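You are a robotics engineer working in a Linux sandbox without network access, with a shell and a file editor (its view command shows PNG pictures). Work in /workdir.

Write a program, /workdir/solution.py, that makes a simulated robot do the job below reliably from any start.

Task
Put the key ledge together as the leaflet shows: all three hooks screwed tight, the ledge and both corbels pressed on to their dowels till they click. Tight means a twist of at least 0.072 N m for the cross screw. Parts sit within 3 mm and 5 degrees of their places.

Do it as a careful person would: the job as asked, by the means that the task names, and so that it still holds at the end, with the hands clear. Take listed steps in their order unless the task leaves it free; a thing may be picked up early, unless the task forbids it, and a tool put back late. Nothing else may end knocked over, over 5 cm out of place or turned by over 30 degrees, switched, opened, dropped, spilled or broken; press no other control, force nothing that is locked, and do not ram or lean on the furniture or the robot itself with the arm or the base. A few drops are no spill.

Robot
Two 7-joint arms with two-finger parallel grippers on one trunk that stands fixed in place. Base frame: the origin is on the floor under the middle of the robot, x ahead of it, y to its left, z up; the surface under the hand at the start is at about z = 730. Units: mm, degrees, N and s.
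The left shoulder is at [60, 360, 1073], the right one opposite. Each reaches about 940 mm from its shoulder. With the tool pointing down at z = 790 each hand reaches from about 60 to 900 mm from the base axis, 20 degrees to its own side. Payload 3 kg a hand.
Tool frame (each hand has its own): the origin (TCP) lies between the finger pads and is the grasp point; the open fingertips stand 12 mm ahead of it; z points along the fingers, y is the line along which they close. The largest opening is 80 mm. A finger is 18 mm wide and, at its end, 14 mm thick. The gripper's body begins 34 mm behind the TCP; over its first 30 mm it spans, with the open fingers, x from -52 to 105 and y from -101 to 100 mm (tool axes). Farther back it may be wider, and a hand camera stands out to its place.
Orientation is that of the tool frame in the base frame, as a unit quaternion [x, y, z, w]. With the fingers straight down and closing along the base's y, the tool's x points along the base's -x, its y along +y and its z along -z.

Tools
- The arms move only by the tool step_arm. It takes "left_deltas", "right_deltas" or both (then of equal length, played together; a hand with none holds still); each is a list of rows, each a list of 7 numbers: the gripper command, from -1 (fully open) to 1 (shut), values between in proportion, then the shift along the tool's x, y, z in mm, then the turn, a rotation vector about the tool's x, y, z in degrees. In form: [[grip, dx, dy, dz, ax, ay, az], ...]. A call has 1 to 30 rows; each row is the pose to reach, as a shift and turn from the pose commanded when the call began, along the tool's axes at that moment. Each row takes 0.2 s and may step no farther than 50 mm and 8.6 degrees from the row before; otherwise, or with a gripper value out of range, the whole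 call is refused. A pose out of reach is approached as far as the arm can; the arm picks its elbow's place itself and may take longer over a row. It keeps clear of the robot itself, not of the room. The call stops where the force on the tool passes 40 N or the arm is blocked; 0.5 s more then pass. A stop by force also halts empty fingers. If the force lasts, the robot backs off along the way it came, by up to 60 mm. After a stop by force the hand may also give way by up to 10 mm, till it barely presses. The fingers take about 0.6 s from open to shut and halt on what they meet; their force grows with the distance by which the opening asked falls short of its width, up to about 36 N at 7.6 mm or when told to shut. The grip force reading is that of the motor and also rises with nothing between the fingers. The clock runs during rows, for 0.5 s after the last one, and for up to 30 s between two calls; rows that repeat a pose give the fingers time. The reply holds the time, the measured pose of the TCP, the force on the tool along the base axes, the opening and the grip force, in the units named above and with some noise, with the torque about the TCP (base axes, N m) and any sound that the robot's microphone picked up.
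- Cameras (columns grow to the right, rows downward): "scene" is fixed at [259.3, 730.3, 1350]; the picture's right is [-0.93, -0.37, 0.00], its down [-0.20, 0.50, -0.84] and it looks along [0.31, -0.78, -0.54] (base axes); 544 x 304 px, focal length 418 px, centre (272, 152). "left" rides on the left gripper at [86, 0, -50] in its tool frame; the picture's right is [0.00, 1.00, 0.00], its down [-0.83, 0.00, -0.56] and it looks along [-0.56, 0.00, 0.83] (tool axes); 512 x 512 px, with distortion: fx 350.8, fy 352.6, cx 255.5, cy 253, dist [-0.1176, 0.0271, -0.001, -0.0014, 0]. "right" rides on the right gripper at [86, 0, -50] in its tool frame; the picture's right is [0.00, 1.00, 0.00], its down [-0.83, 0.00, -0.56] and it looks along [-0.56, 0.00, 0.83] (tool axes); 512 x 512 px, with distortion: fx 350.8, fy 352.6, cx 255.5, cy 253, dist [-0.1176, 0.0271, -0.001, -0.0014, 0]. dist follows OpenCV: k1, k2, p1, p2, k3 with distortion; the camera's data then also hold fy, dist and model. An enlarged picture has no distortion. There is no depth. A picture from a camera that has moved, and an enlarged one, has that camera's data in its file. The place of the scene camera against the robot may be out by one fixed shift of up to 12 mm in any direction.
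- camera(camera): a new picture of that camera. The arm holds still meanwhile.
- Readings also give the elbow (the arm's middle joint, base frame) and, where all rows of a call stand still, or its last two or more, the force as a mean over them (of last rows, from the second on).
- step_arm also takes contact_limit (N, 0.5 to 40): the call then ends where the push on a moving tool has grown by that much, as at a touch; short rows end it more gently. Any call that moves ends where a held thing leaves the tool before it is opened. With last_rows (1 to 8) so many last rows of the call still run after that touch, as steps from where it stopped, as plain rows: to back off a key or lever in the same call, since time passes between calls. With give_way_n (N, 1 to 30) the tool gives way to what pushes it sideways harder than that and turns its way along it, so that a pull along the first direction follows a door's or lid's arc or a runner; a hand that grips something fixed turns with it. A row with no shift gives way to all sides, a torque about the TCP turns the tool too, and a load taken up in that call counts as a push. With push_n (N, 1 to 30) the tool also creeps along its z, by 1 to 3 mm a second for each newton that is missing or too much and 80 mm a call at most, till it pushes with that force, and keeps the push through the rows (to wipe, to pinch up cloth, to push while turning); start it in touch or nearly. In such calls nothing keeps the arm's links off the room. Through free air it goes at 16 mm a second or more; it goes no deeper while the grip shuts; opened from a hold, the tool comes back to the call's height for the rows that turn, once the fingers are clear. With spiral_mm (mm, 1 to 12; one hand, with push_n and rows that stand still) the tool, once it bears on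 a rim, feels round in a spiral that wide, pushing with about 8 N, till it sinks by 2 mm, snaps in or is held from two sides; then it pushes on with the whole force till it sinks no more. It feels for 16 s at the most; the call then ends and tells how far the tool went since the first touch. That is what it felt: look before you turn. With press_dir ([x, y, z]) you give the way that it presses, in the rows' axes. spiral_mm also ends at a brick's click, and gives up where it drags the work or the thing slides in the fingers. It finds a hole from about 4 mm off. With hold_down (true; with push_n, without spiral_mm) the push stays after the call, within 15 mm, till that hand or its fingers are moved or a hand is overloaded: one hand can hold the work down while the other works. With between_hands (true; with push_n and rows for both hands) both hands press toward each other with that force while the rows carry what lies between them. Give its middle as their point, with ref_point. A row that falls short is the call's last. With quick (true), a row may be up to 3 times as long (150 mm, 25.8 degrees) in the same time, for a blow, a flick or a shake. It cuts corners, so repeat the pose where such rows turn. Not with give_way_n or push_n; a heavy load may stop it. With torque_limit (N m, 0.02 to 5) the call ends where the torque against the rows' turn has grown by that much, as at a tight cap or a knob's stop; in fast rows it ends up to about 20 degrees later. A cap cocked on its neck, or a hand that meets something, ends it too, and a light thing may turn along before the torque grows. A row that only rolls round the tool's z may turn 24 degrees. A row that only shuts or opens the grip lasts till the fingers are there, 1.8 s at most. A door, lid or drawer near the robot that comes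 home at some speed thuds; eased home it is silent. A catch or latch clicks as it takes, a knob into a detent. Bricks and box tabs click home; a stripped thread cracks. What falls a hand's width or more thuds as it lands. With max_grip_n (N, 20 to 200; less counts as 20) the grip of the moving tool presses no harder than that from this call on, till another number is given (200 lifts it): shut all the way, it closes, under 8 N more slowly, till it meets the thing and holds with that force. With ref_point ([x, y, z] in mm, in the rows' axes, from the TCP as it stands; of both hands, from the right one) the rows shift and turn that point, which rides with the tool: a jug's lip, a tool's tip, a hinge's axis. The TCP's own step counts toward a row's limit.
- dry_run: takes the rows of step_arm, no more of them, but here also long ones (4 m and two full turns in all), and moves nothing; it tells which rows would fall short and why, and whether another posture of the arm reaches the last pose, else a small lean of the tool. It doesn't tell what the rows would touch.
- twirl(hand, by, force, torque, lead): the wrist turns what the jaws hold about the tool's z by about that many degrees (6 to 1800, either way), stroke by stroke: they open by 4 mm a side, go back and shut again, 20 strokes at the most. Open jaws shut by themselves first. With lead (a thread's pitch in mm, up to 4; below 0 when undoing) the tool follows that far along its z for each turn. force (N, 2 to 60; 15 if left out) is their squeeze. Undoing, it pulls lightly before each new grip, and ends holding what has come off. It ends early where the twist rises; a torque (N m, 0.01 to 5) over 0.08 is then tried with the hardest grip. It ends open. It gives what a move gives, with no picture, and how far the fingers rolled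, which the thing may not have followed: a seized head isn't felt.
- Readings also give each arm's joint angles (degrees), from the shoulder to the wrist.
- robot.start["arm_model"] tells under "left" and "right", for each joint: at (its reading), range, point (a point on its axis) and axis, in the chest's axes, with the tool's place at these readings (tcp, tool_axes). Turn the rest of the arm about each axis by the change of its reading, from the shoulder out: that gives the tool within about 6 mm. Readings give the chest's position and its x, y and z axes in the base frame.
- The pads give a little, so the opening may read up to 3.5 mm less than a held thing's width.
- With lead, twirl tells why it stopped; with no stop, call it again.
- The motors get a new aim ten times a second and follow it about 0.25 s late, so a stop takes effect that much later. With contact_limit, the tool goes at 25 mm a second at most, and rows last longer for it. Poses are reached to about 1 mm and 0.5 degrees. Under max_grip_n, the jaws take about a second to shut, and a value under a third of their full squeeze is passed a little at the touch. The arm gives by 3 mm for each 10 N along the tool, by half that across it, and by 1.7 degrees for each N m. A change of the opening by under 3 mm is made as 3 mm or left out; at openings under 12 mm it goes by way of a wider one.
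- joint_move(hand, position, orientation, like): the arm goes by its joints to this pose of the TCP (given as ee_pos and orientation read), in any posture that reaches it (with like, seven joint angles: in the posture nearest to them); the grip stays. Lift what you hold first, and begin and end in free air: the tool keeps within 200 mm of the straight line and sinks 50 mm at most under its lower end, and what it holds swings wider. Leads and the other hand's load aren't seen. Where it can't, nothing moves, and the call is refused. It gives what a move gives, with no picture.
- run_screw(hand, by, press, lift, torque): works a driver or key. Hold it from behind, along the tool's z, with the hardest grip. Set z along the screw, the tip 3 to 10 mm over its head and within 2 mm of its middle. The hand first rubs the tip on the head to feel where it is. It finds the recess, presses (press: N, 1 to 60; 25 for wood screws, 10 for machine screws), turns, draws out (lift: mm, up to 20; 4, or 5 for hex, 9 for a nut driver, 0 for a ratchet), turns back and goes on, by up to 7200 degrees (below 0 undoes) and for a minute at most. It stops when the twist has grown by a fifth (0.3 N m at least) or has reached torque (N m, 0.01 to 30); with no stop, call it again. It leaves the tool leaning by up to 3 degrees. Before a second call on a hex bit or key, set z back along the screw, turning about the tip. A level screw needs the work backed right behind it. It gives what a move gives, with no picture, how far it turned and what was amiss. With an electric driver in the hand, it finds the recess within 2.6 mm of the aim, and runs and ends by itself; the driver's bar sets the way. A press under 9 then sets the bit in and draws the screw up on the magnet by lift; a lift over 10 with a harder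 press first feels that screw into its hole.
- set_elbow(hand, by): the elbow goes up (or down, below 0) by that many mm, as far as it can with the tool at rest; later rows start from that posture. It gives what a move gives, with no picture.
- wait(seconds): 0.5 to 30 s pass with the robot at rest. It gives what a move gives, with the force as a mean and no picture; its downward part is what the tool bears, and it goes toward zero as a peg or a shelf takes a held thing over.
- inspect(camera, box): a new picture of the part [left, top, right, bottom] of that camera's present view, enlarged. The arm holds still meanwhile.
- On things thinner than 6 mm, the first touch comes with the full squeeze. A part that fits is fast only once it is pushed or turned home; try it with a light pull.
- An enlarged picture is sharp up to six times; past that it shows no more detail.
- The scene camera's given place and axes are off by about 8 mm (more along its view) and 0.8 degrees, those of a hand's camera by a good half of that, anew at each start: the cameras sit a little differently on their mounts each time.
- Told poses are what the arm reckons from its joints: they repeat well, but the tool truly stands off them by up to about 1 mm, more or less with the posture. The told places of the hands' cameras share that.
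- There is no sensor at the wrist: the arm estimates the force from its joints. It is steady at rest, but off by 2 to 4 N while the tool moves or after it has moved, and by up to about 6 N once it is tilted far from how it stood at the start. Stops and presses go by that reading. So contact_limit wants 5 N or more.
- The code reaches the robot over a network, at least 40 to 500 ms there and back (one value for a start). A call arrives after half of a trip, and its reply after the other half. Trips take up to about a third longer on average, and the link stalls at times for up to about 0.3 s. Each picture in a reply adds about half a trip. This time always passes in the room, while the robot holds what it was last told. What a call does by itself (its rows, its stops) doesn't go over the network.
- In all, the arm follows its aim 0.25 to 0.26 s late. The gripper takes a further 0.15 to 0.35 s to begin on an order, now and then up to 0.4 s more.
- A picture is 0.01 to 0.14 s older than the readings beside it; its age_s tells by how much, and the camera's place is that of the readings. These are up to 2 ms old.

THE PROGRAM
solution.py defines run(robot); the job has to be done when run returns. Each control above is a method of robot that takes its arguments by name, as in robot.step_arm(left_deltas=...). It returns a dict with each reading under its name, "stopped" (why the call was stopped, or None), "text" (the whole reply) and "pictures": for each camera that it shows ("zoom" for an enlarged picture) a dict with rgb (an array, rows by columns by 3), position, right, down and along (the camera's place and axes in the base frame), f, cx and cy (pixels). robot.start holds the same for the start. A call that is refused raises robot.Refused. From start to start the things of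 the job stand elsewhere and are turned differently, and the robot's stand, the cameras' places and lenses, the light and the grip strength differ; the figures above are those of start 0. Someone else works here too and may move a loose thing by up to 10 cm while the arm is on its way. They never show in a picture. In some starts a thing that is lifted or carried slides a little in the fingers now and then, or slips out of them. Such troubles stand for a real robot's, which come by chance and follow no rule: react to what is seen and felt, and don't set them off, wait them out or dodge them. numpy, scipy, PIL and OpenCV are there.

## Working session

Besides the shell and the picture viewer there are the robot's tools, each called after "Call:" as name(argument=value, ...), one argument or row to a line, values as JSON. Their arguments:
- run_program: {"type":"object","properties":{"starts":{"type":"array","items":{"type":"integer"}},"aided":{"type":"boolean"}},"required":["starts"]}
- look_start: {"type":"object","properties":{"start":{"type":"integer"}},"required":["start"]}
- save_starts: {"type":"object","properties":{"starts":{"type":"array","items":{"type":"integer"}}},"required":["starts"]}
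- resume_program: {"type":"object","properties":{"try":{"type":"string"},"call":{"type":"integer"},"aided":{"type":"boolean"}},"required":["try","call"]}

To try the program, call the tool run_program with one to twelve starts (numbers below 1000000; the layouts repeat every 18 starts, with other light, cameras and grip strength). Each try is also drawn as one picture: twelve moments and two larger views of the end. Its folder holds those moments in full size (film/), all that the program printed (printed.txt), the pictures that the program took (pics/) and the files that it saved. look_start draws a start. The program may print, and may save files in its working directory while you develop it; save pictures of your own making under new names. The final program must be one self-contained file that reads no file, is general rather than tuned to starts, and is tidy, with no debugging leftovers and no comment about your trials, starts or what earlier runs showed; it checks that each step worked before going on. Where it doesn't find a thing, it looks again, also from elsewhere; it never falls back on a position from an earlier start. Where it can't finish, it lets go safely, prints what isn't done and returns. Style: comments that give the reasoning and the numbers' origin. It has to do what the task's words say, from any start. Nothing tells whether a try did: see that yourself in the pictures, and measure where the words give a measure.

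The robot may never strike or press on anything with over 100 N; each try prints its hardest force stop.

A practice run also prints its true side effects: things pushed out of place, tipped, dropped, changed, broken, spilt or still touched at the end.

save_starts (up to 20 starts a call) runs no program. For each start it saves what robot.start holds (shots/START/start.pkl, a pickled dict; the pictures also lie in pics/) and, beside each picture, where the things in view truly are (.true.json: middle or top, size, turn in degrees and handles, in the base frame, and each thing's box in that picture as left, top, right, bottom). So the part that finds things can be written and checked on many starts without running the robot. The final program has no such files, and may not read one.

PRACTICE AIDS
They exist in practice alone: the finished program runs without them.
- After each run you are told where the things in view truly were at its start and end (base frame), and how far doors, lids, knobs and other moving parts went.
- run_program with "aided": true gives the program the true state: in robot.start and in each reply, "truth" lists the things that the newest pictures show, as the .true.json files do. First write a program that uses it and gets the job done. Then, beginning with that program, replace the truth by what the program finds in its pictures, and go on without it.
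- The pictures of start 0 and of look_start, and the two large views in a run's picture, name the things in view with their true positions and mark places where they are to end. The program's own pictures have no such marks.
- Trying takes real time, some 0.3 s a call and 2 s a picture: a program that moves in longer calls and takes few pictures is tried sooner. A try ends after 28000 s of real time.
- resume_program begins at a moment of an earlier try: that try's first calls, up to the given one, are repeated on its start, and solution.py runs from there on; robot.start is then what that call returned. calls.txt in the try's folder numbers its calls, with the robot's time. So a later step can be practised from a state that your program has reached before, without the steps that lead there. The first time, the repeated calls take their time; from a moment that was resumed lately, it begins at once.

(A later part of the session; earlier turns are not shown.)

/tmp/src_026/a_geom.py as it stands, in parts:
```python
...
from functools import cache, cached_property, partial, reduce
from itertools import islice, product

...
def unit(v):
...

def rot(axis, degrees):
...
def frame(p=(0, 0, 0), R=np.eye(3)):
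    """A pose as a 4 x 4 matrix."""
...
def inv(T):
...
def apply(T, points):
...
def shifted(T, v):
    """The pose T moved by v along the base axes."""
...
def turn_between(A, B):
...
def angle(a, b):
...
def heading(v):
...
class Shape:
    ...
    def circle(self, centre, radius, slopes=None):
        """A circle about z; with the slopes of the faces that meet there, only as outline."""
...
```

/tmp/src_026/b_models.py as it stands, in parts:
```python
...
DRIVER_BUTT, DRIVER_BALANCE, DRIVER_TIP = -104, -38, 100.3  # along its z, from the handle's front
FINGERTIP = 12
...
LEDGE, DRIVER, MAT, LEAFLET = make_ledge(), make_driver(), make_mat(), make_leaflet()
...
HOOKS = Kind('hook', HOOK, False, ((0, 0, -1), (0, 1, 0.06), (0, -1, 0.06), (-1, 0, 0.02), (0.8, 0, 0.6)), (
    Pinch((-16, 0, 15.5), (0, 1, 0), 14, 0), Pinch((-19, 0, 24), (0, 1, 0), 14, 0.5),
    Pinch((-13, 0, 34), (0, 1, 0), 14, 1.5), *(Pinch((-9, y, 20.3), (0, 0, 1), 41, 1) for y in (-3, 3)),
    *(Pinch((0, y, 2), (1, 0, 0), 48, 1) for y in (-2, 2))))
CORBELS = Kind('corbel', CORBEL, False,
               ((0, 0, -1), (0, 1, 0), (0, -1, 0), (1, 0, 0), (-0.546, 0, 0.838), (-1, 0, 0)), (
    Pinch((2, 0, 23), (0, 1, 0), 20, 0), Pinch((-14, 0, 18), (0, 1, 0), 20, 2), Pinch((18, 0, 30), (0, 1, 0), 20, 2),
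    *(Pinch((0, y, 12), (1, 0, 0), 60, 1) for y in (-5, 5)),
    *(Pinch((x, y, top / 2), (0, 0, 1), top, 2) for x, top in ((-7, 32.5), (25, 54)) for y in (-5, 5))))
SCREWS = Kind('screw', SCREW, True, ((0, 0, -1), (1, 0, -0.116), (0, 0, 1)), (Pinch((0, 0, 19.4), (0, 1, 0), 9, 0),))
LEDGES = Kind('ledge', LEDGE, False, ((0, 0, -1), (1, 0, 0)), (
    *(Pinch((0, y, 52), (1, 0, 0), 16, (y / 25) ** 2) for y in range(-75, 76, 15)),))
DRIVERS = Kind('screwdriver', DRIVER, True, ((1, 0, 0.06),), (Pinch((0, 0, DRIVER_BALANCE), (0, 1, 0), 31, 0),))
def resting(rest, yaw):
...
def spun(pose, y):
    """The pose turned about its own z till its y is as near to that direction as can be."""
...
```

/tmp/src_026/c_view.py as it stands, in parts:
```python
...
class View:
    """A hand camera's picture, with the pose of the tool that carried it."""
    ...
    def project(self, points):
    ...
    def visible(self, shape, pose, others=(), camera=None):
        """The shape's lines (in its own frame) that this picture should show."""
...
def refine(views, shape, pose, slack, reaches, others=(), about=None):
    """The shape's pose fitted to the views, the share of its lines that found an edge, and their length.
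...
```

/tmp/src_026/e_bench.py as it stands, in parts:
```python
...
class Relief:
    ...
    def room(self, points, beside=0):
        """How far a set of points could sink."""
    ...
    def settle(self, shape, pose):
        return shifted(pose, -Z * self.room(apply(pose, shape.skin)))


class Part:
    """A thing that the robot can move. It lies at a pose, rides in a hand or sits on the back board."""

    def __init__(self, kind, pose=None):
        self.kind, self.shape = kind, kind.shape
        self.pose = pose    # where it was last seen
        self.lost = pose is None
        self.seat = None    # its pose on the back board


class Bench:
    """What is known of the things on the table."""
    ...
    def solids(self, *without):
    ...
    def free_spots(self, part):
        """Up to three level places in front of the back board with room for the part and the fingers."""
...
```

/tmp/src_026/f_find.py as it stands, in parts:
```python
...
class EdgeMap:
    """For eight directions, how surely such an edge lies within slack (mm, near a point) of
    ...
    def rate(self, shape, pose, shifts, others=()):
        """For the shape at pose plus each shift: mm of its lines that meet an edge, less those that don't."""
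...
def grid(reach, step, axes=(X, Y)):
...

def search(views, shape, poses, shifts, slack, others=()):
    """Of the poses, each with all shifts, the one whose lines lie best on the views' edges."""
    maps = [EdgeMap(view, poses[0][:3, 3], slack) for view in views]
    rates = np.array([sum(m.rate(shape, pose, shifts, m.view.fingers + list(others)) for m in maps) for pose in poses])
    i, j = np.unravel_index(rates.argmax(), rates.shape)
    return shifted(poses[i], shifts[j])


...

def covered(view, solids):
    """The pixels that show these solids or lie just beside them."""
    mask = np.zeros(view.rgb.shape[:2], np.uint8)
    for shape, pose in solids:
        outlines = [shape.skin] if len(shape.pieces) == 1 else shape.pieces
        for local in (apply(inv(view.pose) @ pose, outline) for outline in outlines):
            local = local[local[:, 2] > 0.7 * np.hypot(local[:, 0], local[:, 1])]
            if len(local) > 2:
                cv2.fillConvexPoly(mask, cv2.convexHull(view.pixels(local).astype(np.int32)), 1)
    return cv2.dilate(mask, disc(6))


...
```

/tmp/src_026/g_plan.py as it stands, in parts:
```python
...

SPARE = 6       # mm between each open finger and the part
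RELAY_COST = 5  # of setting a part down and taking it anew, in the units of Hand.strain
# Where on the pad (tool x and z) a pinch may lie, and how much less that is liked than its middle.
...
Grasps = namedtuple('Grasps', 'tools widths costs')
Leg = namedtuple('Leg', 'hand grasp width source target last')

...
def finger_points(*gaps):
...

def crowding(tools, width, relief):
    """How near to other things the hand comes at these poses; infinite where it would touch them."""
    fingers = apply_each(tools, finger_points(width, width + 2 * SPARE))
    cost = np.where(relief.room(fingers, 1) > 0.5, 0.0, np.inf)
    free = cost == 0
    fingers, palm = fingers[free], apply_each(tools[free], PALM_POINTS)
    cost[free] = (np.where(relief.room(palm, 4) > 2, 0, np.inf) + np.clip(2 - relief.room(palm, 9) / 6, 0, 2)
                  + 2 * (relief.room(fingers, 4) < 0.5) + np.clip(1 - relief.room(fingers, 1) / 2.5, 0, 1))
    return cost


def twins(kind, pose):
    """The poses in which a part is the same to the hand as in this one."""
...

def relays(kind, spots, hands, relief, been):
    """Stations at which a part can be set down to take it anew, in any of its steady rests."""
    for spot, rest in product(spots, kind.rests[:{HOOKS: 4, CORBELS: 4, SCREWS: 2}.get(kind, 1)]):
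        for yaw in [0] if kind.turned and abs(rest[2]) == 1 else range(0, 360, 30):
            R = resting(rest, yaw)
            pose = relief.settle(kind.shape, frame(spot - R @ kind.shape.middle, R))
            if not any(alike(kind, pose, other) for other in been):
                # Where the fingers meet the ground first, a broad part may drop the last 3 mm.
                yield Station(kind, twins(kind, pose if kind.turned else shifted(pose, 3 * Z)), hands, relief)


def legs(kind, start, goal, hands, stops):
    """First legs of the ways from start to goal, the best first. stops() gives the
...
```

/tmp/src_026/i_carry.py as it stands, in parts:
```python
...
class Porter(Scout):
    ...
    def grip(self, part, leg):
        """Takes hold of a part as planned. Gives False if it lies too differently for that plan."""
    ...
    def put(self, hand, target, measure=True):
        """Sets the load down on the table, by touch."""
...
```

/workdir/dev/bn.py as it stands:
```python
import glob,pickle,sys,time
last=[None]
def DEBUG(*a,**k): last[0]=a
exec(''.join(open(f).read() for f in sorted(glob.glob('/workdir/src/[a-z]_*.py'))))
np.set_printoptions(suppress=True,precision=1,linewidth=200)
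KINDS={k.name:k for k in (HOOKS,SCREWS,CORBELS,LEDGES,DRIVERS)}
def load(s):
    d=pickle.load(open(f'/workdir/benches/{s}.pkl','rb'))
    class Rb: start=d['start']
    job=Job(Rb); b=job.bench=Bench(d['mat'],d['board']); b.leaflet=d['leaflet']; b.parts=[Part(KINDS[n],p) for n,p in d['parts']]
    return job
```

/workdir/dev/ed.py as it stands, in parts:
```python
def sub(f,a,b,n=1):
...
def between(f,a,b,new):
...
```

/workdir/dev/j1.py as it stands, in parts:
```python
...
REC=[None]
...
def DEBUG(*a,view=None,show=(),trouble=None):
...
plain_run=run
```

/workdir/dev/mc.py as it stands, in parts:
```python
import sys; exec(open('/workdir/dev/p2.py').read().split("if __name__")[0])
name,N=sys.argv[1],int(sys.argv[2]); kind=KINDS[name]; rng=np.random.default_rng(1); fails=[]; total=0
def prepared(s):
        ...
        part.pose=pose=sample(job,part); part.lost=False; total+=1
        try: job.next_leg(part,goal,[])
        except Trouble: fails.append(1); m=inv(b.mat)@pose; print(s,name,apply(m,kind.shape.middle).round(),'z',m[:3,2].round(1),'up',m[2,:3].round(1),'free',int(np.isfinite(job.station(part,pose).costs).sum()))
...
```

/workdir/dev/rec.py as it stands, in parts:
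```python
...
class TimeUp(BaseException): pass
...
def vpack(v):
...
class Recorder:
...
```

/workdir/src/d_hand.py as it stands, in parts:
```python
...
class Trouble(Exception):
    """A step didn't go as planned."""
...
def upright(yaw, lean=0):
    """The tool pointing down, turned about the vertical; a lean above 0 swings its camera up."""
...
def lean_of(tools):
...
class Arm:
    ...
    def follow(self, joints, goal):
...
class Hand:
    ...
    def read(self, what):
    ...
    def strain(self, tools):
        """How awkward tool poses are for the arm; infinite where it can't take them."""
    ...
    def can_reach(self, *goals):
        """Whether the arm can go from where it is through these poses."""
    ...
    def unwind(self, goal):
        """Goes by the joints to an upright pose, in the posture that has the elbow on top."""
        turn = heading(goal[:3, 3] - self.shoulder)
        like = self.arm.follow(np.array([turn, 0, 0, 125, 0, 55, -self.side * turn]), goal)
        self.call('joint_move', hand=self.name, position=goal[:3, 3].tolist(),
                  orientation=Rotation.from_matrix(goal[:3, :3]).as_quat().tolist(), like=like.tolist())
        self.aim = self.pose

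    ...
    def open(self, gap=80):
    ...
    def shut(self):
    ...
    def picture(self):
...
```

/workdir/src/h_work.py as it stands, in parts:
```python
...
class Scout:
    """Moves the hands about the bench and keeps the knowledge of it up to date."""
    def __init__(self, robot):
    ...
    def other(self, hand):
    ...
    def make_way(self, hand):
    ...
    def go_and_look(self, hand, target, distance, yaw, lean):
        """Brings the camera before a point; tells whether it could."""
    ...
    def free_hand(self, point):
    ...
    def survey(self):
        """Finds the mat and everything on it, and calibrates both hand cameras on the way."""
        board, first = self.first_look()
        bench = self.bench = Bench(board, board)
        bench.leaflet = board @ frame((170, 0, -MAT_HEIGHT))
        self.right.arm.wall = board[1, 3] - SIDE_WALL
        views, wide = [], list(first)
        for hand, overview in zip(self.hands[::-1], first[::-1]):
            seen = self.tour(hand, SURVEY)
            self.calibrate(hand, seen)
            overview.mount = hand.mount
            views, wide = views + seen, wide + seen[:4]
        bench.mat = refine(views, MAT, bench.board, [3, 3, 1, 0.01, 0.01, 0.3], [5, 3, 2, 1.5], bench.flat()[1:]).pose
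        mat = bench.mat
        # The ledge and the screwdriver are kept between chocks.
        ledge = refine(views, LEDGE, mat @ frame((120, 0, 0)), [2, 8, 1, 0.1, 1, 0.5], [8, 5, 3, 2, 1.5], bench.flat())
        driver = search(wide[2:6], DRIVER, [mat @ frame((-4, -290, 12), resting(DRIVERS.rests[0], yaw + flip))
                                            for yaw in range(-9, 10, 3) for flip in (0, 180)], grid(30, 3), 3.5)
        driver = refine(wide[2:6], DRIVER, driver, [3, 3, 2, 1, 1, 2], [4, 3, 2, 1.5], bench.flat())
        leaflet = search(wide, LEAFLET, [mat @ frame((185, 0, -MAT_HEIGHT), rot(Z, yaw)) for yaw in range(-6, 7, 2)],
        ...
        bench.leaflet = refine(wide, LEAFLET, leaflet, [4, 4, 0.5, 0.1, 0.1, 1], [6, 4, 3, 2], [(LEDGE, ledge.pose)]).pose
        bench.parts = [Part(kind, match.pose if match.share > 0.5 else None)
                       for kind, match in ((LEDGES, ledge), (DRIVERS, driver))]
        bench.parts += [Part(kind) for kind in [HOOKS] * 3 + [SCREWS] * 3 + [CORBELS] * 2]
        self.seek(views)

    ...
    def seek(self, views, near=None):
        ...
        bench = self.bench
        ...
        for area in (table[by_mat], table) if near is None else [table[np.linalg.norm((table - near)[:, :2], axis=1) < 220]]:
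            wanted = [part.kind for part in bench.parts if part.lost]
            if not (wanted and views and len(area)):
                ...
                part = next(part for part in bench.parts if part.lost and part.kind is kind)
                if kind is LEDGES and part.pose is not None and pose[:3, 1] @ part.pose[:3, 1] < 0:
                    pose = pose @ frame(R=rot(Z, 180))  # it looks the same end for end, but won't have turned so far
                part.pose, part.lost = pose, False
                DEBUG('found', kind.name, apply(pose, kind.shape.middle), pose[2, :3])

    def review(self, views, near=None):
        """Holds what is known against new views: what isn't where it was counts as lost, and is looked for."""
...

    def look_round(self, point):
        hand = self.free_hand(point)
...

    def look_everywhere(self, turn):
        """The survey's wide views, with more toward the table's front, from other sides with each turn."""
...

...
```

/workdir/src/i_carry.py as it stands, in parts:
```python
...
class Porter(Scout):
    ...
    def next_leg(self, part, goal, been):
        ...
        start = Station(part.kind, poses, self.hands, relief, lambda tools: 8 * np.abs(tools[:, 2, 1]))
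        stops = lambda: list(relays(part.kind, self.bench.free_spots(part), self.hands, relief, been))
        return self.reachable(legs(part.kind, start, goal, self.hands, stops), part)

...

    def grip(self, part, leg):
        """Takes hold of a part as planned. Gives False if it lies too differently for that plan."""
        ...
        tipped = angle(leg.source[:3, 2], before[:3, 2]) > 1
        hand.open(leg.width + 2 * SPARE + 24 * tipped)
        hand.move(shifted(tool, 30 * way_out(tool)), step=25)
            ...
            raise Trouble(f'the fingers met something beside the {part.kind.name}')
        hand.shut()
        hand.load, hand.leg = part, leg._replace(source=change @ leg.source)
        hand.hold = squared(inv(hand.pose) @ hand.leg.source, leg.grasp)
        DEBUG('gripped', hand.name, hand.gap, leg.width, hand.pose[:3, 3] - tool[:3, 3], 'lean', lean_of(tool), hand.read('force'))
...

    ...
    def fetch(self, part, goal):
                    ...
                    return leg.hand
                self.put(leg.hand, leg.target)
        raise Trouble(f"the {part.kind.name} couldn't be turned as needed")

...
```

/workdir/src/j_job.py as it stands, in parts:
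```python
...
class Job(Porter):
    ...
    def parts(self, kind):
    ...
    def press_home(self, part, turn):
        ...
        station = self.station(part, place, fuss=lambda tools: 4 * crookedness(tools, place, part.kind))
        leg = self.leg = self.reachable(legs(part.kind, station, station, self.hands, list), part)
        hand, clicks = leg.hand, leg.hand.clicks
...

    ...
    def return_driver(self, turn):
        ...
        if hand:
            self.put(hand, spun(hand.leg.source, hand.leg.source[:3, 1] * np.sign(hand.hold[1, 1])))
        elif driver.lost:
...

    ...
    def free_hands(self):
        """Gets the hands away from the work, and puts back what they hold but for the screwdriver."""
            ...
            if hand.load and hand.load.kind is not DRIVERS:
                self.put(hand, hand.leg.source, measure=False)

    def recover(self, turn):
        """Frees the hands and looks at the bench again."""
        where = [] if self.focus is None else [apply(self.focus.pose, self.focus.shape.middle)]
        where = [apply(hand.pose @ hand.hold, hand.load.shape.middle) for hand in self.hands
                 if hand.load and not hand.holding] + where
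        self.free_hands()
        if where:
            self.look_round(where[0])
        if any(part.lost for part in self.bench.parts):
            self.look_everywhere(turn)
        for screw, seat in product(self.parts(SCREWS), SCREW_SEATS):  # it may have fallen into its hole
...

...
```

```bash
cd /workdir; cat dev/p2.py; time python3 dev/mc.py screw 40 0 9
```

```text
import sys; exec(open('/workdir/dev/bn.py').read())
def rest(job):
    for h in job.hands:
        place=frame((420, max(h.side * 440, job.bench.mat[1, 3] - 430), 1000), DOWN); q=h.read('joint angles')
        for p in h.path([place]): q=h.arm.raised(h.arm.follow(q,p))
        h.aim=place; h.readings[h.name+'_joint angles']=q; h.readings[h.name+'_ee_pos']=place[:3,3]; h.readings[h.name+'_orientation']=[0,1,0,0]
    job.right.arm.wall=job.bench.mat[1,3]-600
    job.make_way=lambda h:None
def goal_of(job,part,seat):
    b=job.bench
    def fuss(tools):
        if part.kind in (CORBELS, LEDGES): return crookedness(tools, b.board @ seat, part.kind)
        return np.where(tools[:, :3, 0] @ b.board[:3, 0] < 0, np.inf, (lean_of(tools) / 25) ** 2)
    return job.station(part,b.board@seat,fuss=fuss)
if __name__=='__main__':
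  for s in map(int,sys.argv[1:]):
    job=load(s); rest(job); out=[]
    for kind in (HOOKS,SCREWS,CORBELS,LEDGES):
        for _ in range(len(job.parts(kind))):
            part,seat=job.next_part(kind,0); goal=goal_of(job,part,seat); been=[]; txt=kind.name[0]+':'
            for i in range(7):
                been.append(part.pose)
                try: leg=job.next_leg(part,goal,been)
                except Trouble as e: txt+='FAIL'; break
                txt+=f"{leg.hand.name[0]}{lean_of(leg.source@leg.grasp):.0f}/{lean_of(leg.target@leg.grasp):.0f}"+('' if leg.last else f"@{leg.target[0,3]:.0f},{leg.target[1,3]:.0f}>")
                if leg.last: break
                part.pose=job.bench.ground().settle(part.shape,leg.target)
            part.seat=seat; out.append(txt)
    print(s,' '.join(out),flush=True)
0 screw [-77.  26.   4.] z [ 0.  -1.   0.1] up [-1.   0.   0.1] free 0
0 screw [17. 21. 23.] z [-0.2  1.   0.1] up [-1.  -0.   0.1] free 0
0 screw [-181.   73.   -4.] z [ 0.6 -0.8  0.1] up [-1.   0.   0.1] free 0
0 screw [ -22. -125.   23.] z [-1.  -0.1  0.1] up [-1.  -0.   0.1] free 0
0 screw [46. 95. 23.] z [0.4 0.9 0.1] up [-1.  -0.   0.1] free 0
0 screw [-118. -256.    4.] z [-0.6 -0.8  0.1] up [-1.  -0.   0.1] free 0
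0 screw [ 16. 174.  23.] z [0.2 1.  0.1] up [-1.  -0.   0.1] free 0
0 screw [ -23. -247.    4.] z [-0.5 -0.9  0.1] up [-1.   0.   0.1] free 0
0 screw [ 76. 170.   4.] z [-0.5 -0.8  0.1] up [-1.   0.   0.1] free 0
0 screw [-87. -95.   4.] z [-0.4 -0.9  0.1] up [-1.   0.   0.1] free 0
0 screw [-146.  -54.    4.] z [-0.1  1.   0.1] up [-1.  -0.   0.1] free 0
0 screw [-87. -41.   4.] z [-0.5 -0.9  0.1] up [-1.   0.   0.1] free 0
0 screw [-90. -27.   4.] z [-0.7  0.7  0.1] up [-1.  -0.   0.1] free 0
0 screw [-167. -154.   -4.] z [-0.4  0.9  0.1] up [-1.  -0.   0.1] free 0
0 screw [-177.   -6.   -4.] z [0.7 0.7 0.1] up [-1.   0.   0.1] free 0
0 screw [ -80. -106.    4.] z [ 0.6 -0.8  0.1] up [-1.   0.   0.1] free 0
9 screw [ -49. -251.    4.] z [ 1.  -0.2  0.1] up [-1.   0.   0.1] free 0
9 screw [-18. 159.  23.] z [-0.6  0.8  0.1] up [-1.  -0.   0.1] free 0
9 screw [-88. -12.   4.] z [0.2 1.  0.1] up [-1.  -0.   0.1] free 0
9 screw [-177.  241.   -4.] z [ 0.1 -1.   0.1] up [-1.   0.   0.1] free 0
9 screw [-186. -169.   -4.] z [0.4 0.9 0.1] up [-1.  -0.   0.1] free 0
9 screw [-39. -25.  23.] z [ 1.  -0.3  0.1] up [-1.   0.   0.1] free 0
9 screw [39. 89. 23.] z [ 0.6 -0.8  0.1] up [-1.   0.   0.1] free 0
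9 screw [  82. -248.    4.] z [-0.6  0.8  0.1] up [-1.  -0.   0.1] free 0
9 screw [-172.   52.   -4.] z [-0.1  1.   0.1] up [-1.  -0.   0.1] free 0
9 screw [-71.  96.   4.] z [-0.7  0.7  0.1] up [-1.  -0.   0.1] free 0
9 screw [-76. -19.   4.] z [-0.4  0.9  0.1] up [-1.  -0.   0.1] free 0
9 screw [-172.  241.   -4.] z [-0.5  0.8  0.1] up [-1.  -0.   0.1] free 0
9 screw [75. 89.  4.] z [0.5 0.9 0.1] up [-1.  -0.   0.1] free 0
9 screw [-180. -174.   -4.] z [-0.2  1.   0.1] up [-1.  -0.   0.1] free 0
screw 30 of 80
real	0m8.117s
user	0m6.742s
sys	0m0.698s
```

```bash
cd /workdir; cat dev/ed.py; cat dev/rs.py; ls /tmp/src_026; W=260 dev/lg.sh 026 25 1900 2600 | grep -v "review" | grep -v TRUE | head -60
```

```text
def sub(f,a,b,n=1):
    s=open(f).read(); assert s.count(a)>=1,(f,a); assert n==0 or s.count(a)==n,(f,a,s.count(a)); open(f,'w').write(s.replace(a,b))
def between(f,a,b,new):
    s=open(f).read(); assert s.count(a)==1,(f,a,s.count(a)); i=s.index(a); j=s.index(b,i+1) if b else len(s); open(f,'w').write(s[:i]+new+s[j:])
import pickle,sys,glob,re,numpy as np
for f in sorted(glob.glob(f'runs/{sys.argv[1]}_start*/tape.pkl')):
    st,tape=pickle.load(open(f,'rb')); last=dict(st); out=[]
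    for n,(name,kw,r) in enumerate(tape,1):
        if isinstance(r,str): continue
        if name=='run_screw':
            h=kw['hand']; j0=last[h+'_joint angles']; j1=r[h+'_joint angles']
            t=re.search(r'turned: (\S+)',r['text'])
            out.append(f"{h[0]}{j0[6]:.0f}>{j1[6]:.0f}:{float(t.group(1)):.0f}{'!' if r['stopped'] else ''}")
        last.update({k:v for k,v in r.items() if v is not None})
    print(f[9:16],' '.join(out))
a_geom.py
b_models.py
c_view.py
d_hand.py
e_bench.py
f_find.py
g_plan.py
h_work.py
i_carry.py
j_job.py
t1910 board [-0.04 -0.41 0.27] -0.00 0.93 488.00 
t1910 load corbel [-0.34 -0.03 0.06] [-0.09 0.04 -0.04] 0.97 19.60 #88
t1912 board [-0.12 0.03 -0.11] -0.03 0.98 768.00 
t1912 load corbel [0. 0.01 -0.04] [0.02 -0.06 -0.02] 0.95 19.60 #89
 [668 step_arm t=1919.1] stopped in row 13 (left hand): the force on the tool changed by as much as was asked
t1920 lowered [0.14 0.13 14.99] [0.04 -0.57 1.69] [-0.4 -0.1 0.4]
 [670 step_arm t=1924.0] heard: snap | stopped in row 16 (left hand): the force on the tool changed by as much as was asked
t1924 pressed [0.27 -0.16 0.48] [-1.1 1. 0.9] 1 
t1927 DONE press 1 corbel(s) on 
t1927 leg left False 29.55 30.00 [0. -9. 18.93]
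t1939 sight corbel [0.44 0.01 0.73] [-0.42 0.18 0.52] 0.93 #90
t1946 gripped left 59.60 60.00 [0.03 0.72 -0.3] lean 30.00 [2.1 1. -0.7]
t1951 elbow left [11] [-16.5 43.4 45.4 114.5 -14.7 47.9 -113.1]
 [682 set_elbow t=1952.7] left hand out of reach, approached as far as the arm can: row 1
t1953 now [15.4 32.2 12.7 114.4 16.9 48.2 -134.1]
t1956 load corbel [0.01 0.1 -0.23] [0.54 -0.46 -0.27] 1.00 59.60 #91
 [687 step_arm t=1963.1] stopped in row 17 (left hand): the force on the tool changed by as much as was asked
t1963 put corbel [0.55 0.25 -2.08] [-2. 1.2 0.1]
t1966 leg right True 0.00 0.04 [2. 0. 25.]
t1980 sight corbel [-0.06 0.21 0.74] [-0.02 0.06 -0.38] 0.98 #92
t1988 gripped right 19.60 20.00 [0.14 -0.32 -1.07] lean 0.00 [1.4 0.5 0.8]
t1995 board [1.07 -0.74 0.33] -0.16 0.94 536.00 
t1995 load corbel [0.25 -0.06 -0.2] [0.03 0.14 -0.04] 0.92 19.60 #93
t1997 board [0.09 -0.12 -0.01] -0.17 0.98 932.00 
t1997 load corbel [0.03 -0. -0.01] [0.02 -0.06 0.01] 0.95 19.60 #94
 [714 step_arm t=2011.7] stopped in row 14 (right hand): the force on the tool changed by as much as was asked
t2013 lowered [0.48 -0.09 15.45] [-0.32 -0.09 1.55] [-0.9 1. 0.]
 [716 step_arm t=2016.4] heard: snap | stopped in row 15 (right hand): the force on the tool changed by as much as was asked
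t2016 pressed [0.05 -0.01 0.14] [-1.1 0.3 0.6] 1 
t2020 DONE press the ledge on 
t2020 leg right True 0.31 0.13 [-0. 0. 57.]
t2028 sight ledge [0.54 0.06 0.32] [-0.02 0.02 -0.08] 1.00 #95
t2036 gripped right 15.90 16 [0.23 0.45 -0.23] lean 0.00 [-0.8 0.8 1.7]
 [727 step_arm t=2039.3] stopped in row 6 (right hand): the held thing left the tool
t2039 TROUBLE the right hand has lost its load 
t2056 board [-0.57 0.09 -0.06] -0.15 0.93 3364.00 
t2056 classify [576.15 -287.8 749.96] ['ledge 0.34 -220', 'ledge 0.51 37']
t2071 classify [507.74 -356.74 746.15] ['ledge 0.62 386', 'ledge 0.29 -441']
t2071 classify [579.11 -77.8 749.94] ['ledge 0.36 -146', 'ledge 0.66 166']
t2071 found ledge [545.86 -146.51 750.14] [-0.99 0.01 -0.16]
t2071 TROUBLE no grasp is free for the ledge 
t2090 board [-0.52 0.09 -0.3] -0.12 0.97 3480.00 
t2090 classify [576.09 51.2 749.93] ['ledge 0.81 360']
t2090 found ledge [712.95 -85. 772.33] [0.04 0. 1.]
t2090 leg right True 2.28 0.19 [-0. 0. 54.]
t2098 sight ledge [-0.2 -3.17 0.02] [-0.97 -0. -0.31] 0.79 #96
t2107 gripped right 15.90 16 [0.06 -0.02 1.36] lean 0.00 [-2.7 0.8 -0.1]
t2111 board [0.78 0.14 0.75] -0.27 0.92 392.00 
t2111 load ledge [-0. -0.16 -0.51] [-0.02 0.02 0.] 0.92 15.90 #97
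t2114 board [-0.34 0.66 -0.56] -0.20 0.94 652.00 
t2114 load ledge [-0. -0.15 -0.65] [-0.02 -0.08 0.] 0.90 15.90 #98
 [764 step_arm t=2119.4] stopped in row 6 (right hand): the force on the tool changed by as much as was asked
t2120 lowered [-0.12 0.27 15.97] [-0.02 0.47 12.27] [-1.8 1.3 -0.8]
 [766 step_arm t=2122.8] stopped in row 8 (right hand): the force on the tool changed by as much as was asked
t2123 nudged 11.97 
 [767 step_arm t=2139.8] the right tool went since the first touch: [-9.3, 1.5, -3.0]
t2140 spiralled 8.88 
t2140 TROUBLE the ledge doesn't find its dowels 
 [771 step_arm t=2149.6] stopped in row 14 (right hand): the force on the tool changed by as much as was asked
t2150 put ledge [0.08 -0.5 -0.7] [-0.9 0.6 0.8]
```

```bash
cd /workdir; cat > dev/rv.py <<'EOF'
# replay a recorded try through the code that made it; saves the views of each review: python3 dev/rv.py 026 25
import sys,glob,os,pickle
run_,s=sys.argv[1:3]; d=f'/tmp/rv_{run_}_{s}'; os.makedirs(d,exist_ok=True); os.chdir(d)
exec(''.join(open(f).read() for f in sorted(glob.glob(f'/tmp/src_{run_}/[a-z]_*.py')))+open('/workdir/dev/rec.py').read()+open('/workdir/dev/j1.py').read())
REPLAY=(f'/workdir/runs/{run_}_start{s}/tape.pkl',10**6)
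class Rb:
    start=None
    class Refused(Exception): pass
    def __getattr__(s,n): raise TimeUp()
rec=Recorder(Rb()); REC[0]=rec; out=[]
dump=lambda *a,**k:None; dump.n=0
old=Scout.seek
def seek(self,views,near=None):
    b=self.bench
    out.append(dict(t=rec.t,views=[vpack(v) for v in views],near=near,mat=b.mat,board=b.board,leaflet=b.leaflet,truth=rec.truth,parts=[(p.kind.name,p.pose,p.lost,p.seat) for p in b.parts]))
    return old(self,views,near)
Scout.seek=seek
try: plain_run(rec)
except BaseException as e: print('ended',repr(e))
pickle.dump(out,open(f'/workdir/benches/rv_{run_}_{s}.pkl','wb')); print([(round(o['t']),len(o['views'])) for o in out])
EOF
(OMP_NUM_THREADS=1 timeout 560 python3 dev/rv.py 026 25 > /tmp/rv25.txt 2>&1 &) ; 
cat > /tmp/e.py <<'EOF'
exec(open('dev/ed.py').read())
f='src/d_hand.py'
sub(f,"""        turn = heading(goal[:3, 3] - self.shoulder)
        like = self.arm.follow(np.array([turn, 0, 0, 125, 0, 55, -self.side * turn]), goal)""",
"""        turn = -self.side * heading(goal[:3, 3] - self.shoulder)  # the left arm's readings are mirrored
        like = self.arm.follow(np.array([turn, 0, 0, 135, 0, 45, turn]), goal)""")

f='src/g_plan.py'
sub(f,"SPARE = 6       # mm between each open finger and the part\n","SPARE, SNUG = 6, 2.5  # mm between each open finger and the part: as a rule, and where room is short\n")
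sub(f,"RELAY_COST = 5  # of","RELAY_COST = 5        # of")
sub(f,"Leg = namedtuple('Leg', 'hand grasp width source target last')","Leg = namedtuple('Leg', 'hand grasp width source target last spare', defaults=[SPARE])")
sub(f,"def crowding(tools, width, relief):","def crowding(tools, width, relief, spare=SPARE):")
sub(f,"finger_points(width, width + 2 * SPARE))","finger_points(width, width + 2 * spare))")
sub(f,"""def relays(kind, spots, hands, relief, been):
    \"\"\"Stations at which a part can be set down to take it anew, in any of its steady rests.\"\"\"
    for spot, rest in product(spots, kind.rests[:{HOOKS: 4, CORBELS: 4, SCREWS: 2}.get(kind, 1)]):
        for yaw in [0] if kind.turned and abs(rest[2]) == 1 else range(0, 360, 30):
            R = resting(rest, yaw)
            pose = relief.settle(kind.shape, frame(spot - R @ kind.shape.middle, R))
""","""def steady_rests(kind):
    return kind.rests[:{HOOKS: 4, CORBELS: 4, SCREWS: 2}.get(kind, 1)]


def relays(kind, spots, hands, relief, been):
    \"\"\"Stations at which a part can be set down to take it anew.\"\"\"
    for spot, rest in product(spots, steady_rests(kind)):
        for yaw in [0] if kind.turned and abs(rest[2]) == 1 else range(0, 360, 30):
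            pose = relief.lay(kind.shape, spot, resting(rest, yaw))
""")
open(f,'a').write('''

def rough_legs(part, spots, hands, relief):
    """Where no proper grasp is free, the fingers come down close beside the part from any two sides.
    They take it to a free spot and tip it toward a steady rest there. It may turn as they close."""
    kind, skin = part.kind, apply(part.pose, part.shape.skin)
    centre = apply(part.pose, DRIVER_BALANCE * Z if kind is DRIVERS else kind.shape.middle)
    down = max((part.pose[:3, :3] @ unit(rest) for rest in steady_rests(kind)), key=lambda down: -down[2])
    tip = 0 if kind.turned else min(angle(down, -Z), 50)
    targets = np.array([relief.lay(kind.shape, spot, rot(Z, yaw) @ rot(np.cross(down, -Z), tip) @ part.pose[:3, :3])
                        for spot in spots for yaw in range(0, 360, 30)]).reshape(-1, 4, 4)
    offers = []
    for yaw, lean, aside, depth in product(range(0, 360, 15), (0, -20, 20), (0, -5, 5), (0.82, 0.65)):
        tool = frame(centre, upright(yaw, lean)) @ frame(aside * X)
        local = apply(inv(tool), skin)
        local = local[np.abs(local[:, 0]) < 10]  # what comes between the fingers
        (_, left, top), (_, right, bottom) = local.min(axis=0), local.max(axis=0)
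        tool = tool @ frame((0, (left + right) / 2, top + min(depth * (bottom - top), 22) - FINGERTIP))
        width, grasp = right - left, inv(part.pose) @ tool
        cost = crowding(tool[None], width, relief, SNUG)[0] + width / 10 + abs(aside) / 5 - 10 * depth
        for hand in hands if cost < np.inf and width + 2 * SNUG < 78 and len(targets) else ():
            ends = hand.strain(targets @ grasp)
            offers.append((cost + hand.strain(tool) + ends.min(), Leg(hand, grasp, width, part.pose, targets[ends.argmin()], False, SNUG)))
    yield from (leg for cost, leg in sorted(offers, key=lambda offer: offer[0]) if cost < np.inf)
''')
f='src/e_bench.py'
sub(f,"""        return shifted(pose, -Z * self.room(apply(pose, shape.skin)))
""","""        return shifted(pose, -Z * self.room(apply(pose, shape.skin)))

    def lay(self, shape, spot, R):
        \"\"\"The pose in which a shape, turned by R, rests with its middle over a spot.\"\"\"
        return self.settle(shape, frame(spot - R @ shape.middle, R))
""")

f='src/i_carry.py'
between(f,"        stops = lambda: list(relays","    def grip(self",'''        spots = self.bench.free_spots(part)
        stops = lambda: list(relays(part.kind, spots, self.hands, relief, been))
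        return self.reachable(part, legs(part.kind, start, goal, self.hands, stops), rough_legs(part, spots, self.hands, relief))

    def is_like_failed(self, leg):
        tool = leg.source @ leg.grasp
        return any(other.hand is leg.hand and turn_between(tool, other.source @ other.grasp) < 15
                   and np.linalg.norm((tool - other.source @ other.grasp)[:3, 3]) < 40 for other in self.failed)

    def reachable(self, part, *offers):
        """The first of the legs on offer that isn't like a failed one and that its arm can do."""
        for offer in offers:
            for leg in islice(filterfalse(self.is_like_failed, islice(offer, 600)), 60):
                source, target = leg.source @ leg.grasp, leg.target @ leg.grasp
                if leg.hand.can_reach(shifted(source, 70 * Z), source, shifted(source, 70 * Z), shifted(target, 70 * Z), target):
                    DEBUG('leg', leg.hand.name, leg.last, leg.spare, leg.width, lean_of(source), lean_of(target), leg.grasp[:3, 3])
                    self.make_way(leg.hand)
                    return leg
                DEBUG('unreachable', leg.hand.name)
        self.failed, part.lost = [], part.seat is None  # a new look may show that it lies otherwise
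        raise Trouble(f'no grasp is free for the {part.kind.name}')

''')
sub(f,"hand.open(leg.width + 2 * SPARE + 24 * tipped)","hand.open(leg.width + 2 * leg.spare + 24 * tipped)")
sub(f,"""        hand.shut()
        hand.load, hand.leg = part, leg._replace(source=change @ leg.source)
""","""        gap = hand.shut()
        width = leg.width if leg.spare == SPARE else max(gap, 6)
        hand.load, hand.leg = part, leg._replace(source=change @ leg.source, width=width)
""")
sub(f,"""                self.put(leg.hand, leg.target)
""","""                self.put(leg.hand, leg.target, measure=leg.spare == SPARE)
                if leg.spare != SPARE:
                    self.look_round(part)
""")
open(f,'a').write('''
    def set_down(self, hand, wished):
        """Puts the load down as wished. If this hand can't do that, it goes to a free spot, or else straight down."""
        part, relief = hand.load, self.bench.relief(hand.load)
        elsewhere = (relief.lay(part.shape, spot, rot(Z, yaw) @ wished[:3, :3])
                     for spot in self.bench.free_spots(part) for yaw in range(0, 360, 30))
        for places in ([wished], elsewhere):
            poses = np.array([twin for place in places for twin in twins(part.kind, place)]).reshape(-1, 4, 4)
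            tools = poses @ inv(hand.hold)
            costs = hand.strain(tools) + np.minimum(crowding(tools, hand.leg.width, relief), 10)
            for n in np.argsort(costs)[:6]:
                if costs[n] < np.inf and hand.can_reach(shifted(tools[n], 70 * Z), tools[n]):
                    return self.put(hand, poses[n], measure=part.kind is DRIVERS)
        return self.put(hand, relief.settle(part.shape, hand.pose @ hand.hold), measure=False)
''')
sub('src/a_geom.py',"from itertools import islice, product","from itertools import filterfalse, islice, product")
f='src/j_job.py'
sub(f,"self.reachable(legs(part.kind, station, station, self.hands, list), part)","self.reachable(part, legs(part.kind, station, station, self.hands, list))")
sub(f,"self.put(hand, spun(hand.leg.source, hand.leg.source[:3, 1] * np.sign(hand.hold[1, 1])))","self.set_down(hand, home)")
sub(f,"self.put(hand, hand.leg.source, measure=False)","self.set_down(hand, hand.leg.source)")
EOF
python3 /tmp/e.py; sed -i 's/try: job.next_leg(part,goal,\[\])/try: rough.append(job.next_leg(part,goal,[]).spare<6)/; s/fails=\[\]; total=0/fails=[]; total=0; rough=[]/; s/print(name,len(fails),.of.,total)/print(name,len(fails),"of",total,"rough",sum(rough))/' dev/mc.py; time python3 dev/mc.py screw 40 0 9
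```

```text
0 screw [ 76. 170.   4.] z [-0.5 -0.8  0.1] up [-1.   0.   0.1] free 0
screw 1 of 80 rough 29
real	0m10.996s
user	0m10.397s
sys	0m0.491s
```

```bash
cd /workdir; cat /tmp/rv25.txt; cat > /tmp/e.py <<'EOF'
exec(open('dev/ed.py').read())
f='src/f_find.py'
sub(f,"def search(views, shape, poses, shifts, slack, others=()):","def search(views, shape, poses, shifts, slack, others=(), known=()):")
sub(f,"maps = [EdgeMap(view, poses[0][:3, 3], slack) for view in views]","maps = [EdgeMap(view, poses[0][:3, 3], slack, known) for view in views]")
sub(f,"def covered(view, solids):",'''def find_ledge(views, last, level, solids):
    """The ledge near its last pose, standing, leaning or lying up to 30 mm above a level.
    Its long edges place it across, and then its ends place it along."""
    middle, yaw = apply(last, LEDGE.middle), heading(last[:, 1]) - 90
    poses = []
    for turn, roll in product(np.arange(-24, 25, 2), (0, -20, 20, -45, 45, -70, 70, -90, 90)):
        R = rot(Z, yaw + turn) @ rot(Y, roll)
        pose = frame(middle - R @ LEDGE.middle, R)
        poses.append(shifted(pose, Z * (level - apply(pose, LEDGE.corners)[:, 2].min())))
    shifts = np.vstack([grid(120, 4, [rot(Z, yaw) @ X]) + height * Z for height in (0, 7, 14, 21, 28)])
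    pose = search(views, LEDGE, poses, shifts, 5, known=solids)
    for along in (grid(150, 3, [pose[:3, 1]]), grid(15, 1, [pose[:3, 1]])):
        pose = refine(views, LEDGE, pose, [4, 1, 4, 1, 8, 1], (6, 5, 4, 3, 2), solids, pose @ frame(LEDGE.middle)).pose
        pose = search(views, LEDGE, [pose], along, 2.5, solids, solids)
    return refine(views, LEDGE, pose, [2, 2, 2, 1, 3, 1], (3, 2, 1.5), solids)


def covered(view, solids):''')
f='src/h_work.py'
sub(f,"""        bench = self.bench
        table = np.mgrid""","""        bench = self.bench
        ledge = bench.parts[0]
        if ledge.lost and views:
            match = find_ledge(views, ledge.pose, bench.mat[2, 3], bench.solids())
            DEBUG('ledge', apply(match.pose, LEDGE.middle), match.pose[2, :3], heading(match.pose[:, 1]), match.share, match.length)
            if match.share > 0.6:
                ledge.pose, ledge.lost = match.pose, False
        table = np.mgrid""")
sub(f,"wanted = [part.kind for part in bench.parts if part.lost]","wanted = [part.kind for part in bench.parts[1:] if part.lost]")
sub(f,"""                if kind is LEDGES and part.pose is not None and pose[:3, 1] @ part.pose[:3, 1] < 0:
                    pose = pose @ frame(R=rot(Z, 180))  # it looks the same end for end, but won't have turned so far
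""","")
sub(f,"""        bench.parts = [Part(kind, match.pose if match.share > 0.5 else None)
                       for kind, match in ((LEDGES, ledge), (DRIVERS, driver))]
""","""        bench.parts = [Part(kind, match.pose, match.share < 0.5) for kind, match in ((LEDGES, ledge), (DRIVERS, driver))]
""")
between(f,"    def look_round(self","    def look_everywhere",'''    def look_round(self, part):
        """Looks from three sides at the place where a part was last; at both its ends if it is the ledge."""
        middle = np.r_[apply(part.pose, part.shape.middle)[:2], self.bench.mat[2, 3] + 15]
        points = [middle]
        if part.kind is LEDGES and part.seat is None:
            points, part.lost = [middle + end * part.pose[:3, 1] for end in (-150, 150)], True
        self.review([hand.picture() for point in points for hand in [self.free_hand(point)]
                     for yaw, lean in ((-65, -5), (0, -15), (65, -5)) if self.go_and_look(hand, point, 290, yaw, lean)], middle)

''')
f='src/e_bench.py'
sub(f,"""    def __init__(self, kind, pose=None):
        self.kind, self.shape = kind, kind.shape
        self.pose = pose    # where it was last seen
        self.lost = pose is None
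""","""    def __init__(self, kind, pose=None, lost=True):
        self.kind, self.shape = kind, kind.shape
        self.pose = pose    # where it was last seen
        self.lost = lost
""")
sub('dev/bn.py',"Part(KINDS[n],p)","Part(KINDS[n],p,p is None)")
f='src/j_job.py'
between(f,"        where = [] if self.focus is None","        if any(part.lost for part in self.bench.parts):","""        self.free_hands()
        for part in self.bench.parts:
            if (part.lost or part is self.focus) and part.pose is not None and all(hand.load is not part for hand in self.hands):
                self.look_round(part)
""")
EOF
python3 /tmp/e.py; sleep 120; cat /tmp/rv25.txt
```

```text
Trouble: the right hand has lost its load.
Trouble: the right hand has lost its load.
Trouble: the right hand has lost its load.
Trouble: the right hand has lost its load.
Trouble: the left hand has lost its load.
Trouble: the right hand has lost its load.
Trouble: the right hand has lost its load.
Trouble: no grasp is free for the ledge.
Trouble: the ledge doesn't find its dowels.
Trouble: the ledge doesn't find its dowels.
Trouble: the ledge doesn't find its dowels.
Trouble: the ledge doesn't find its dowels.
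Trouble: the ledge doesn't find its dowels.
Trouble: the left arm didn't get there (out of reach).
Not done: press the ledge on.
[(80, 14), (221, 3), (269, 3), (314, 3), (548, 3), (752, 3), (1845, 3), (2056, 3), (2090, 3), (2166, 3), (2251, 3), (2332, 3), (2407, 3), (2498, 3)]
```

```bash
cd /workdir; cat > dev/fl.py <<'EOF'
exec(open('/workdir/dev/bn.py').read())
def vun(d):
    v=View.__new__(View); v.__dict__.update(d); v.rgb=cv2.imdecode(d['rgb'],1); v.tones=cv2.GaussianBlur(16*np.sqrt(v.rgb.astype(np.float32)+4),(0,0),0.7); return v
if __name__=='__main__':
  out=pickle.load(open(sys.argv[1],'rb')); rng=np.random.default_rng(0)
  for o in out:
    if o['t']<2000 and o['t']>100: continue
    views=[vun(d) for d in o['views']]; b=Bench(o['mat'],o['board']); b.leaflet=o['leaflet']
    for n,p,l,s in o['parts']: b.parts.append(Part(KINDS[n],p,l)); b.parts[-1].seat=s
    L=b.parts[0]; L.lost=True; t0=time.time(); last=L.pose
    if o['t']<100: last=shifted(last@frame(R=rot(Z,7)),(-50,40,30))
    m=find_ledge(views,last,b.mat[2,3],b.solids())
    print(round(o['t']),len(views),'last',apply(last,LEDGE.middle),'found',apply(m.pose,LEDGE.middle),m.pose[2,:3],round(heading(m.pose[:,1]),1),round(m.share,2),m.length,[(t['centre'],t['yaw'],t['tilt']) for t in o['truth'] if t['name']=='ledge'],round(time.time()-t0,1))
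EOF
python3 dev/fl.py benches/rv_026_25.pkl
```

```text
80 14 last [715.  -92.9 802.4] found [782.4 -88.3 759.6] [-0.9 -0.   0.5] 89.5 0.47 8236.0 [([765.0, -133.0, 772.0], -90.0, 0)] 8.6
2056 3 last [ 709.5 -134.4  832.1] found [ 835.  -136.4  776.5] [-0.5  0.   0.9] 94.2 0.49 2484.0 [([712.0, -133.0, 772.0], -90.0, 0)] 1.9
2090 3 last [ 545.9 -146.5  750.1] found [ 614.  -115.5  760. ] [-1.  -0.   0.2] 89.6 0.5 2792.0 [([712.0, -133.0, 772.0], -90.0, 0)] 1.9
2166 3 last [713.1 -88.1 771.9] found [756.5 -83.4 751.9] [-0.9 -0.   0.4] 91.2 0.49 2440.0 [([713.0, -133.0, 772.0], -91.0, 0)] 1.8
2251 3 last [712.7 -89.  771.9] found [833.4 -86.9 777.6] [-0.5  0.   0.8] 93.3 0.66 2472.0 [([712.0, -133.0, 772.0], -91.0, 0)] 1.9
2332 3 last [714.1 -88.9 771.9] found [ 761.3 -126.4  751.4] [-0.9 -0.   0.4] 88.8 0.38 2496.0 [([713.0, -133.0, 772.0], -91.0, 0)] 2.1
2407 3 last [713.8 -88.8 771.9] found [ 760.1 -126.7  751.5] [-0.9 -0.   0.4] 88.8 0.37 2508.0 [([713.0, -133.0, 772.0], -91.0, 0)] 2.1
2498 3 last [713.9 -90.7 771.9] found [ 760.8 -109.6  750.5] [-0.9 -0.   0.4] 88.7 0.39 2560.0 [([713.0, -133.0, 772.0], -91.0, 0)] 2.1
```

```bash
cd /workdir; cat > /tmp/t.py <<'EOF'
import sys; sys.argv=['x']; __name__='x'
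exec(open('/workdir/dev/fl.py').read())
out=pickle.load(open('benches/rv_026_25.pkl','rb')); o=out[7]
views=[vun(d) for d in o['views']]; ims=[]; ems=[]
b=Bench(o['mat'],o['board']); b.leaflet=o['leaflet']
for n,p,l,s in o['parts']: b.parts.append(Part(KINDS[n],p,l)); b.parts[-1].seat=s
b.parts[0].lost=True
for v in views:
    im=v.rgb[:,:,::-1].copy(); ims.append(im)
    m=EdgeMap(v,np.array([712,-133,772.]),5,b.solids()); e=cv2.resize((m.layers.max(axis=0)*255).astype(np.uint8),(512,512)); e=cv2.cvtColor(e,8)
    P=frame((712,-133,738)); p,t=v.visible(LEDGE,P,v.fingers)
    for u in v.project(apply(P,p)): cv2.circle(e,(int(u[0]),int(u[1])),1,(0,0,255),-1)
    ems.append(e); print(m.rate(LEDGE,P,np.zeros((1,3)),v.fingers),len(p)*4)
cv2.imwrite('/tmp/a.png',np.vstack([np.hstack(ims),np.hstack(ems)]))
EOF
python3 /tmp/t.py
```

```text
[232.8] 884
[68.5] 880
[466.] 864
```

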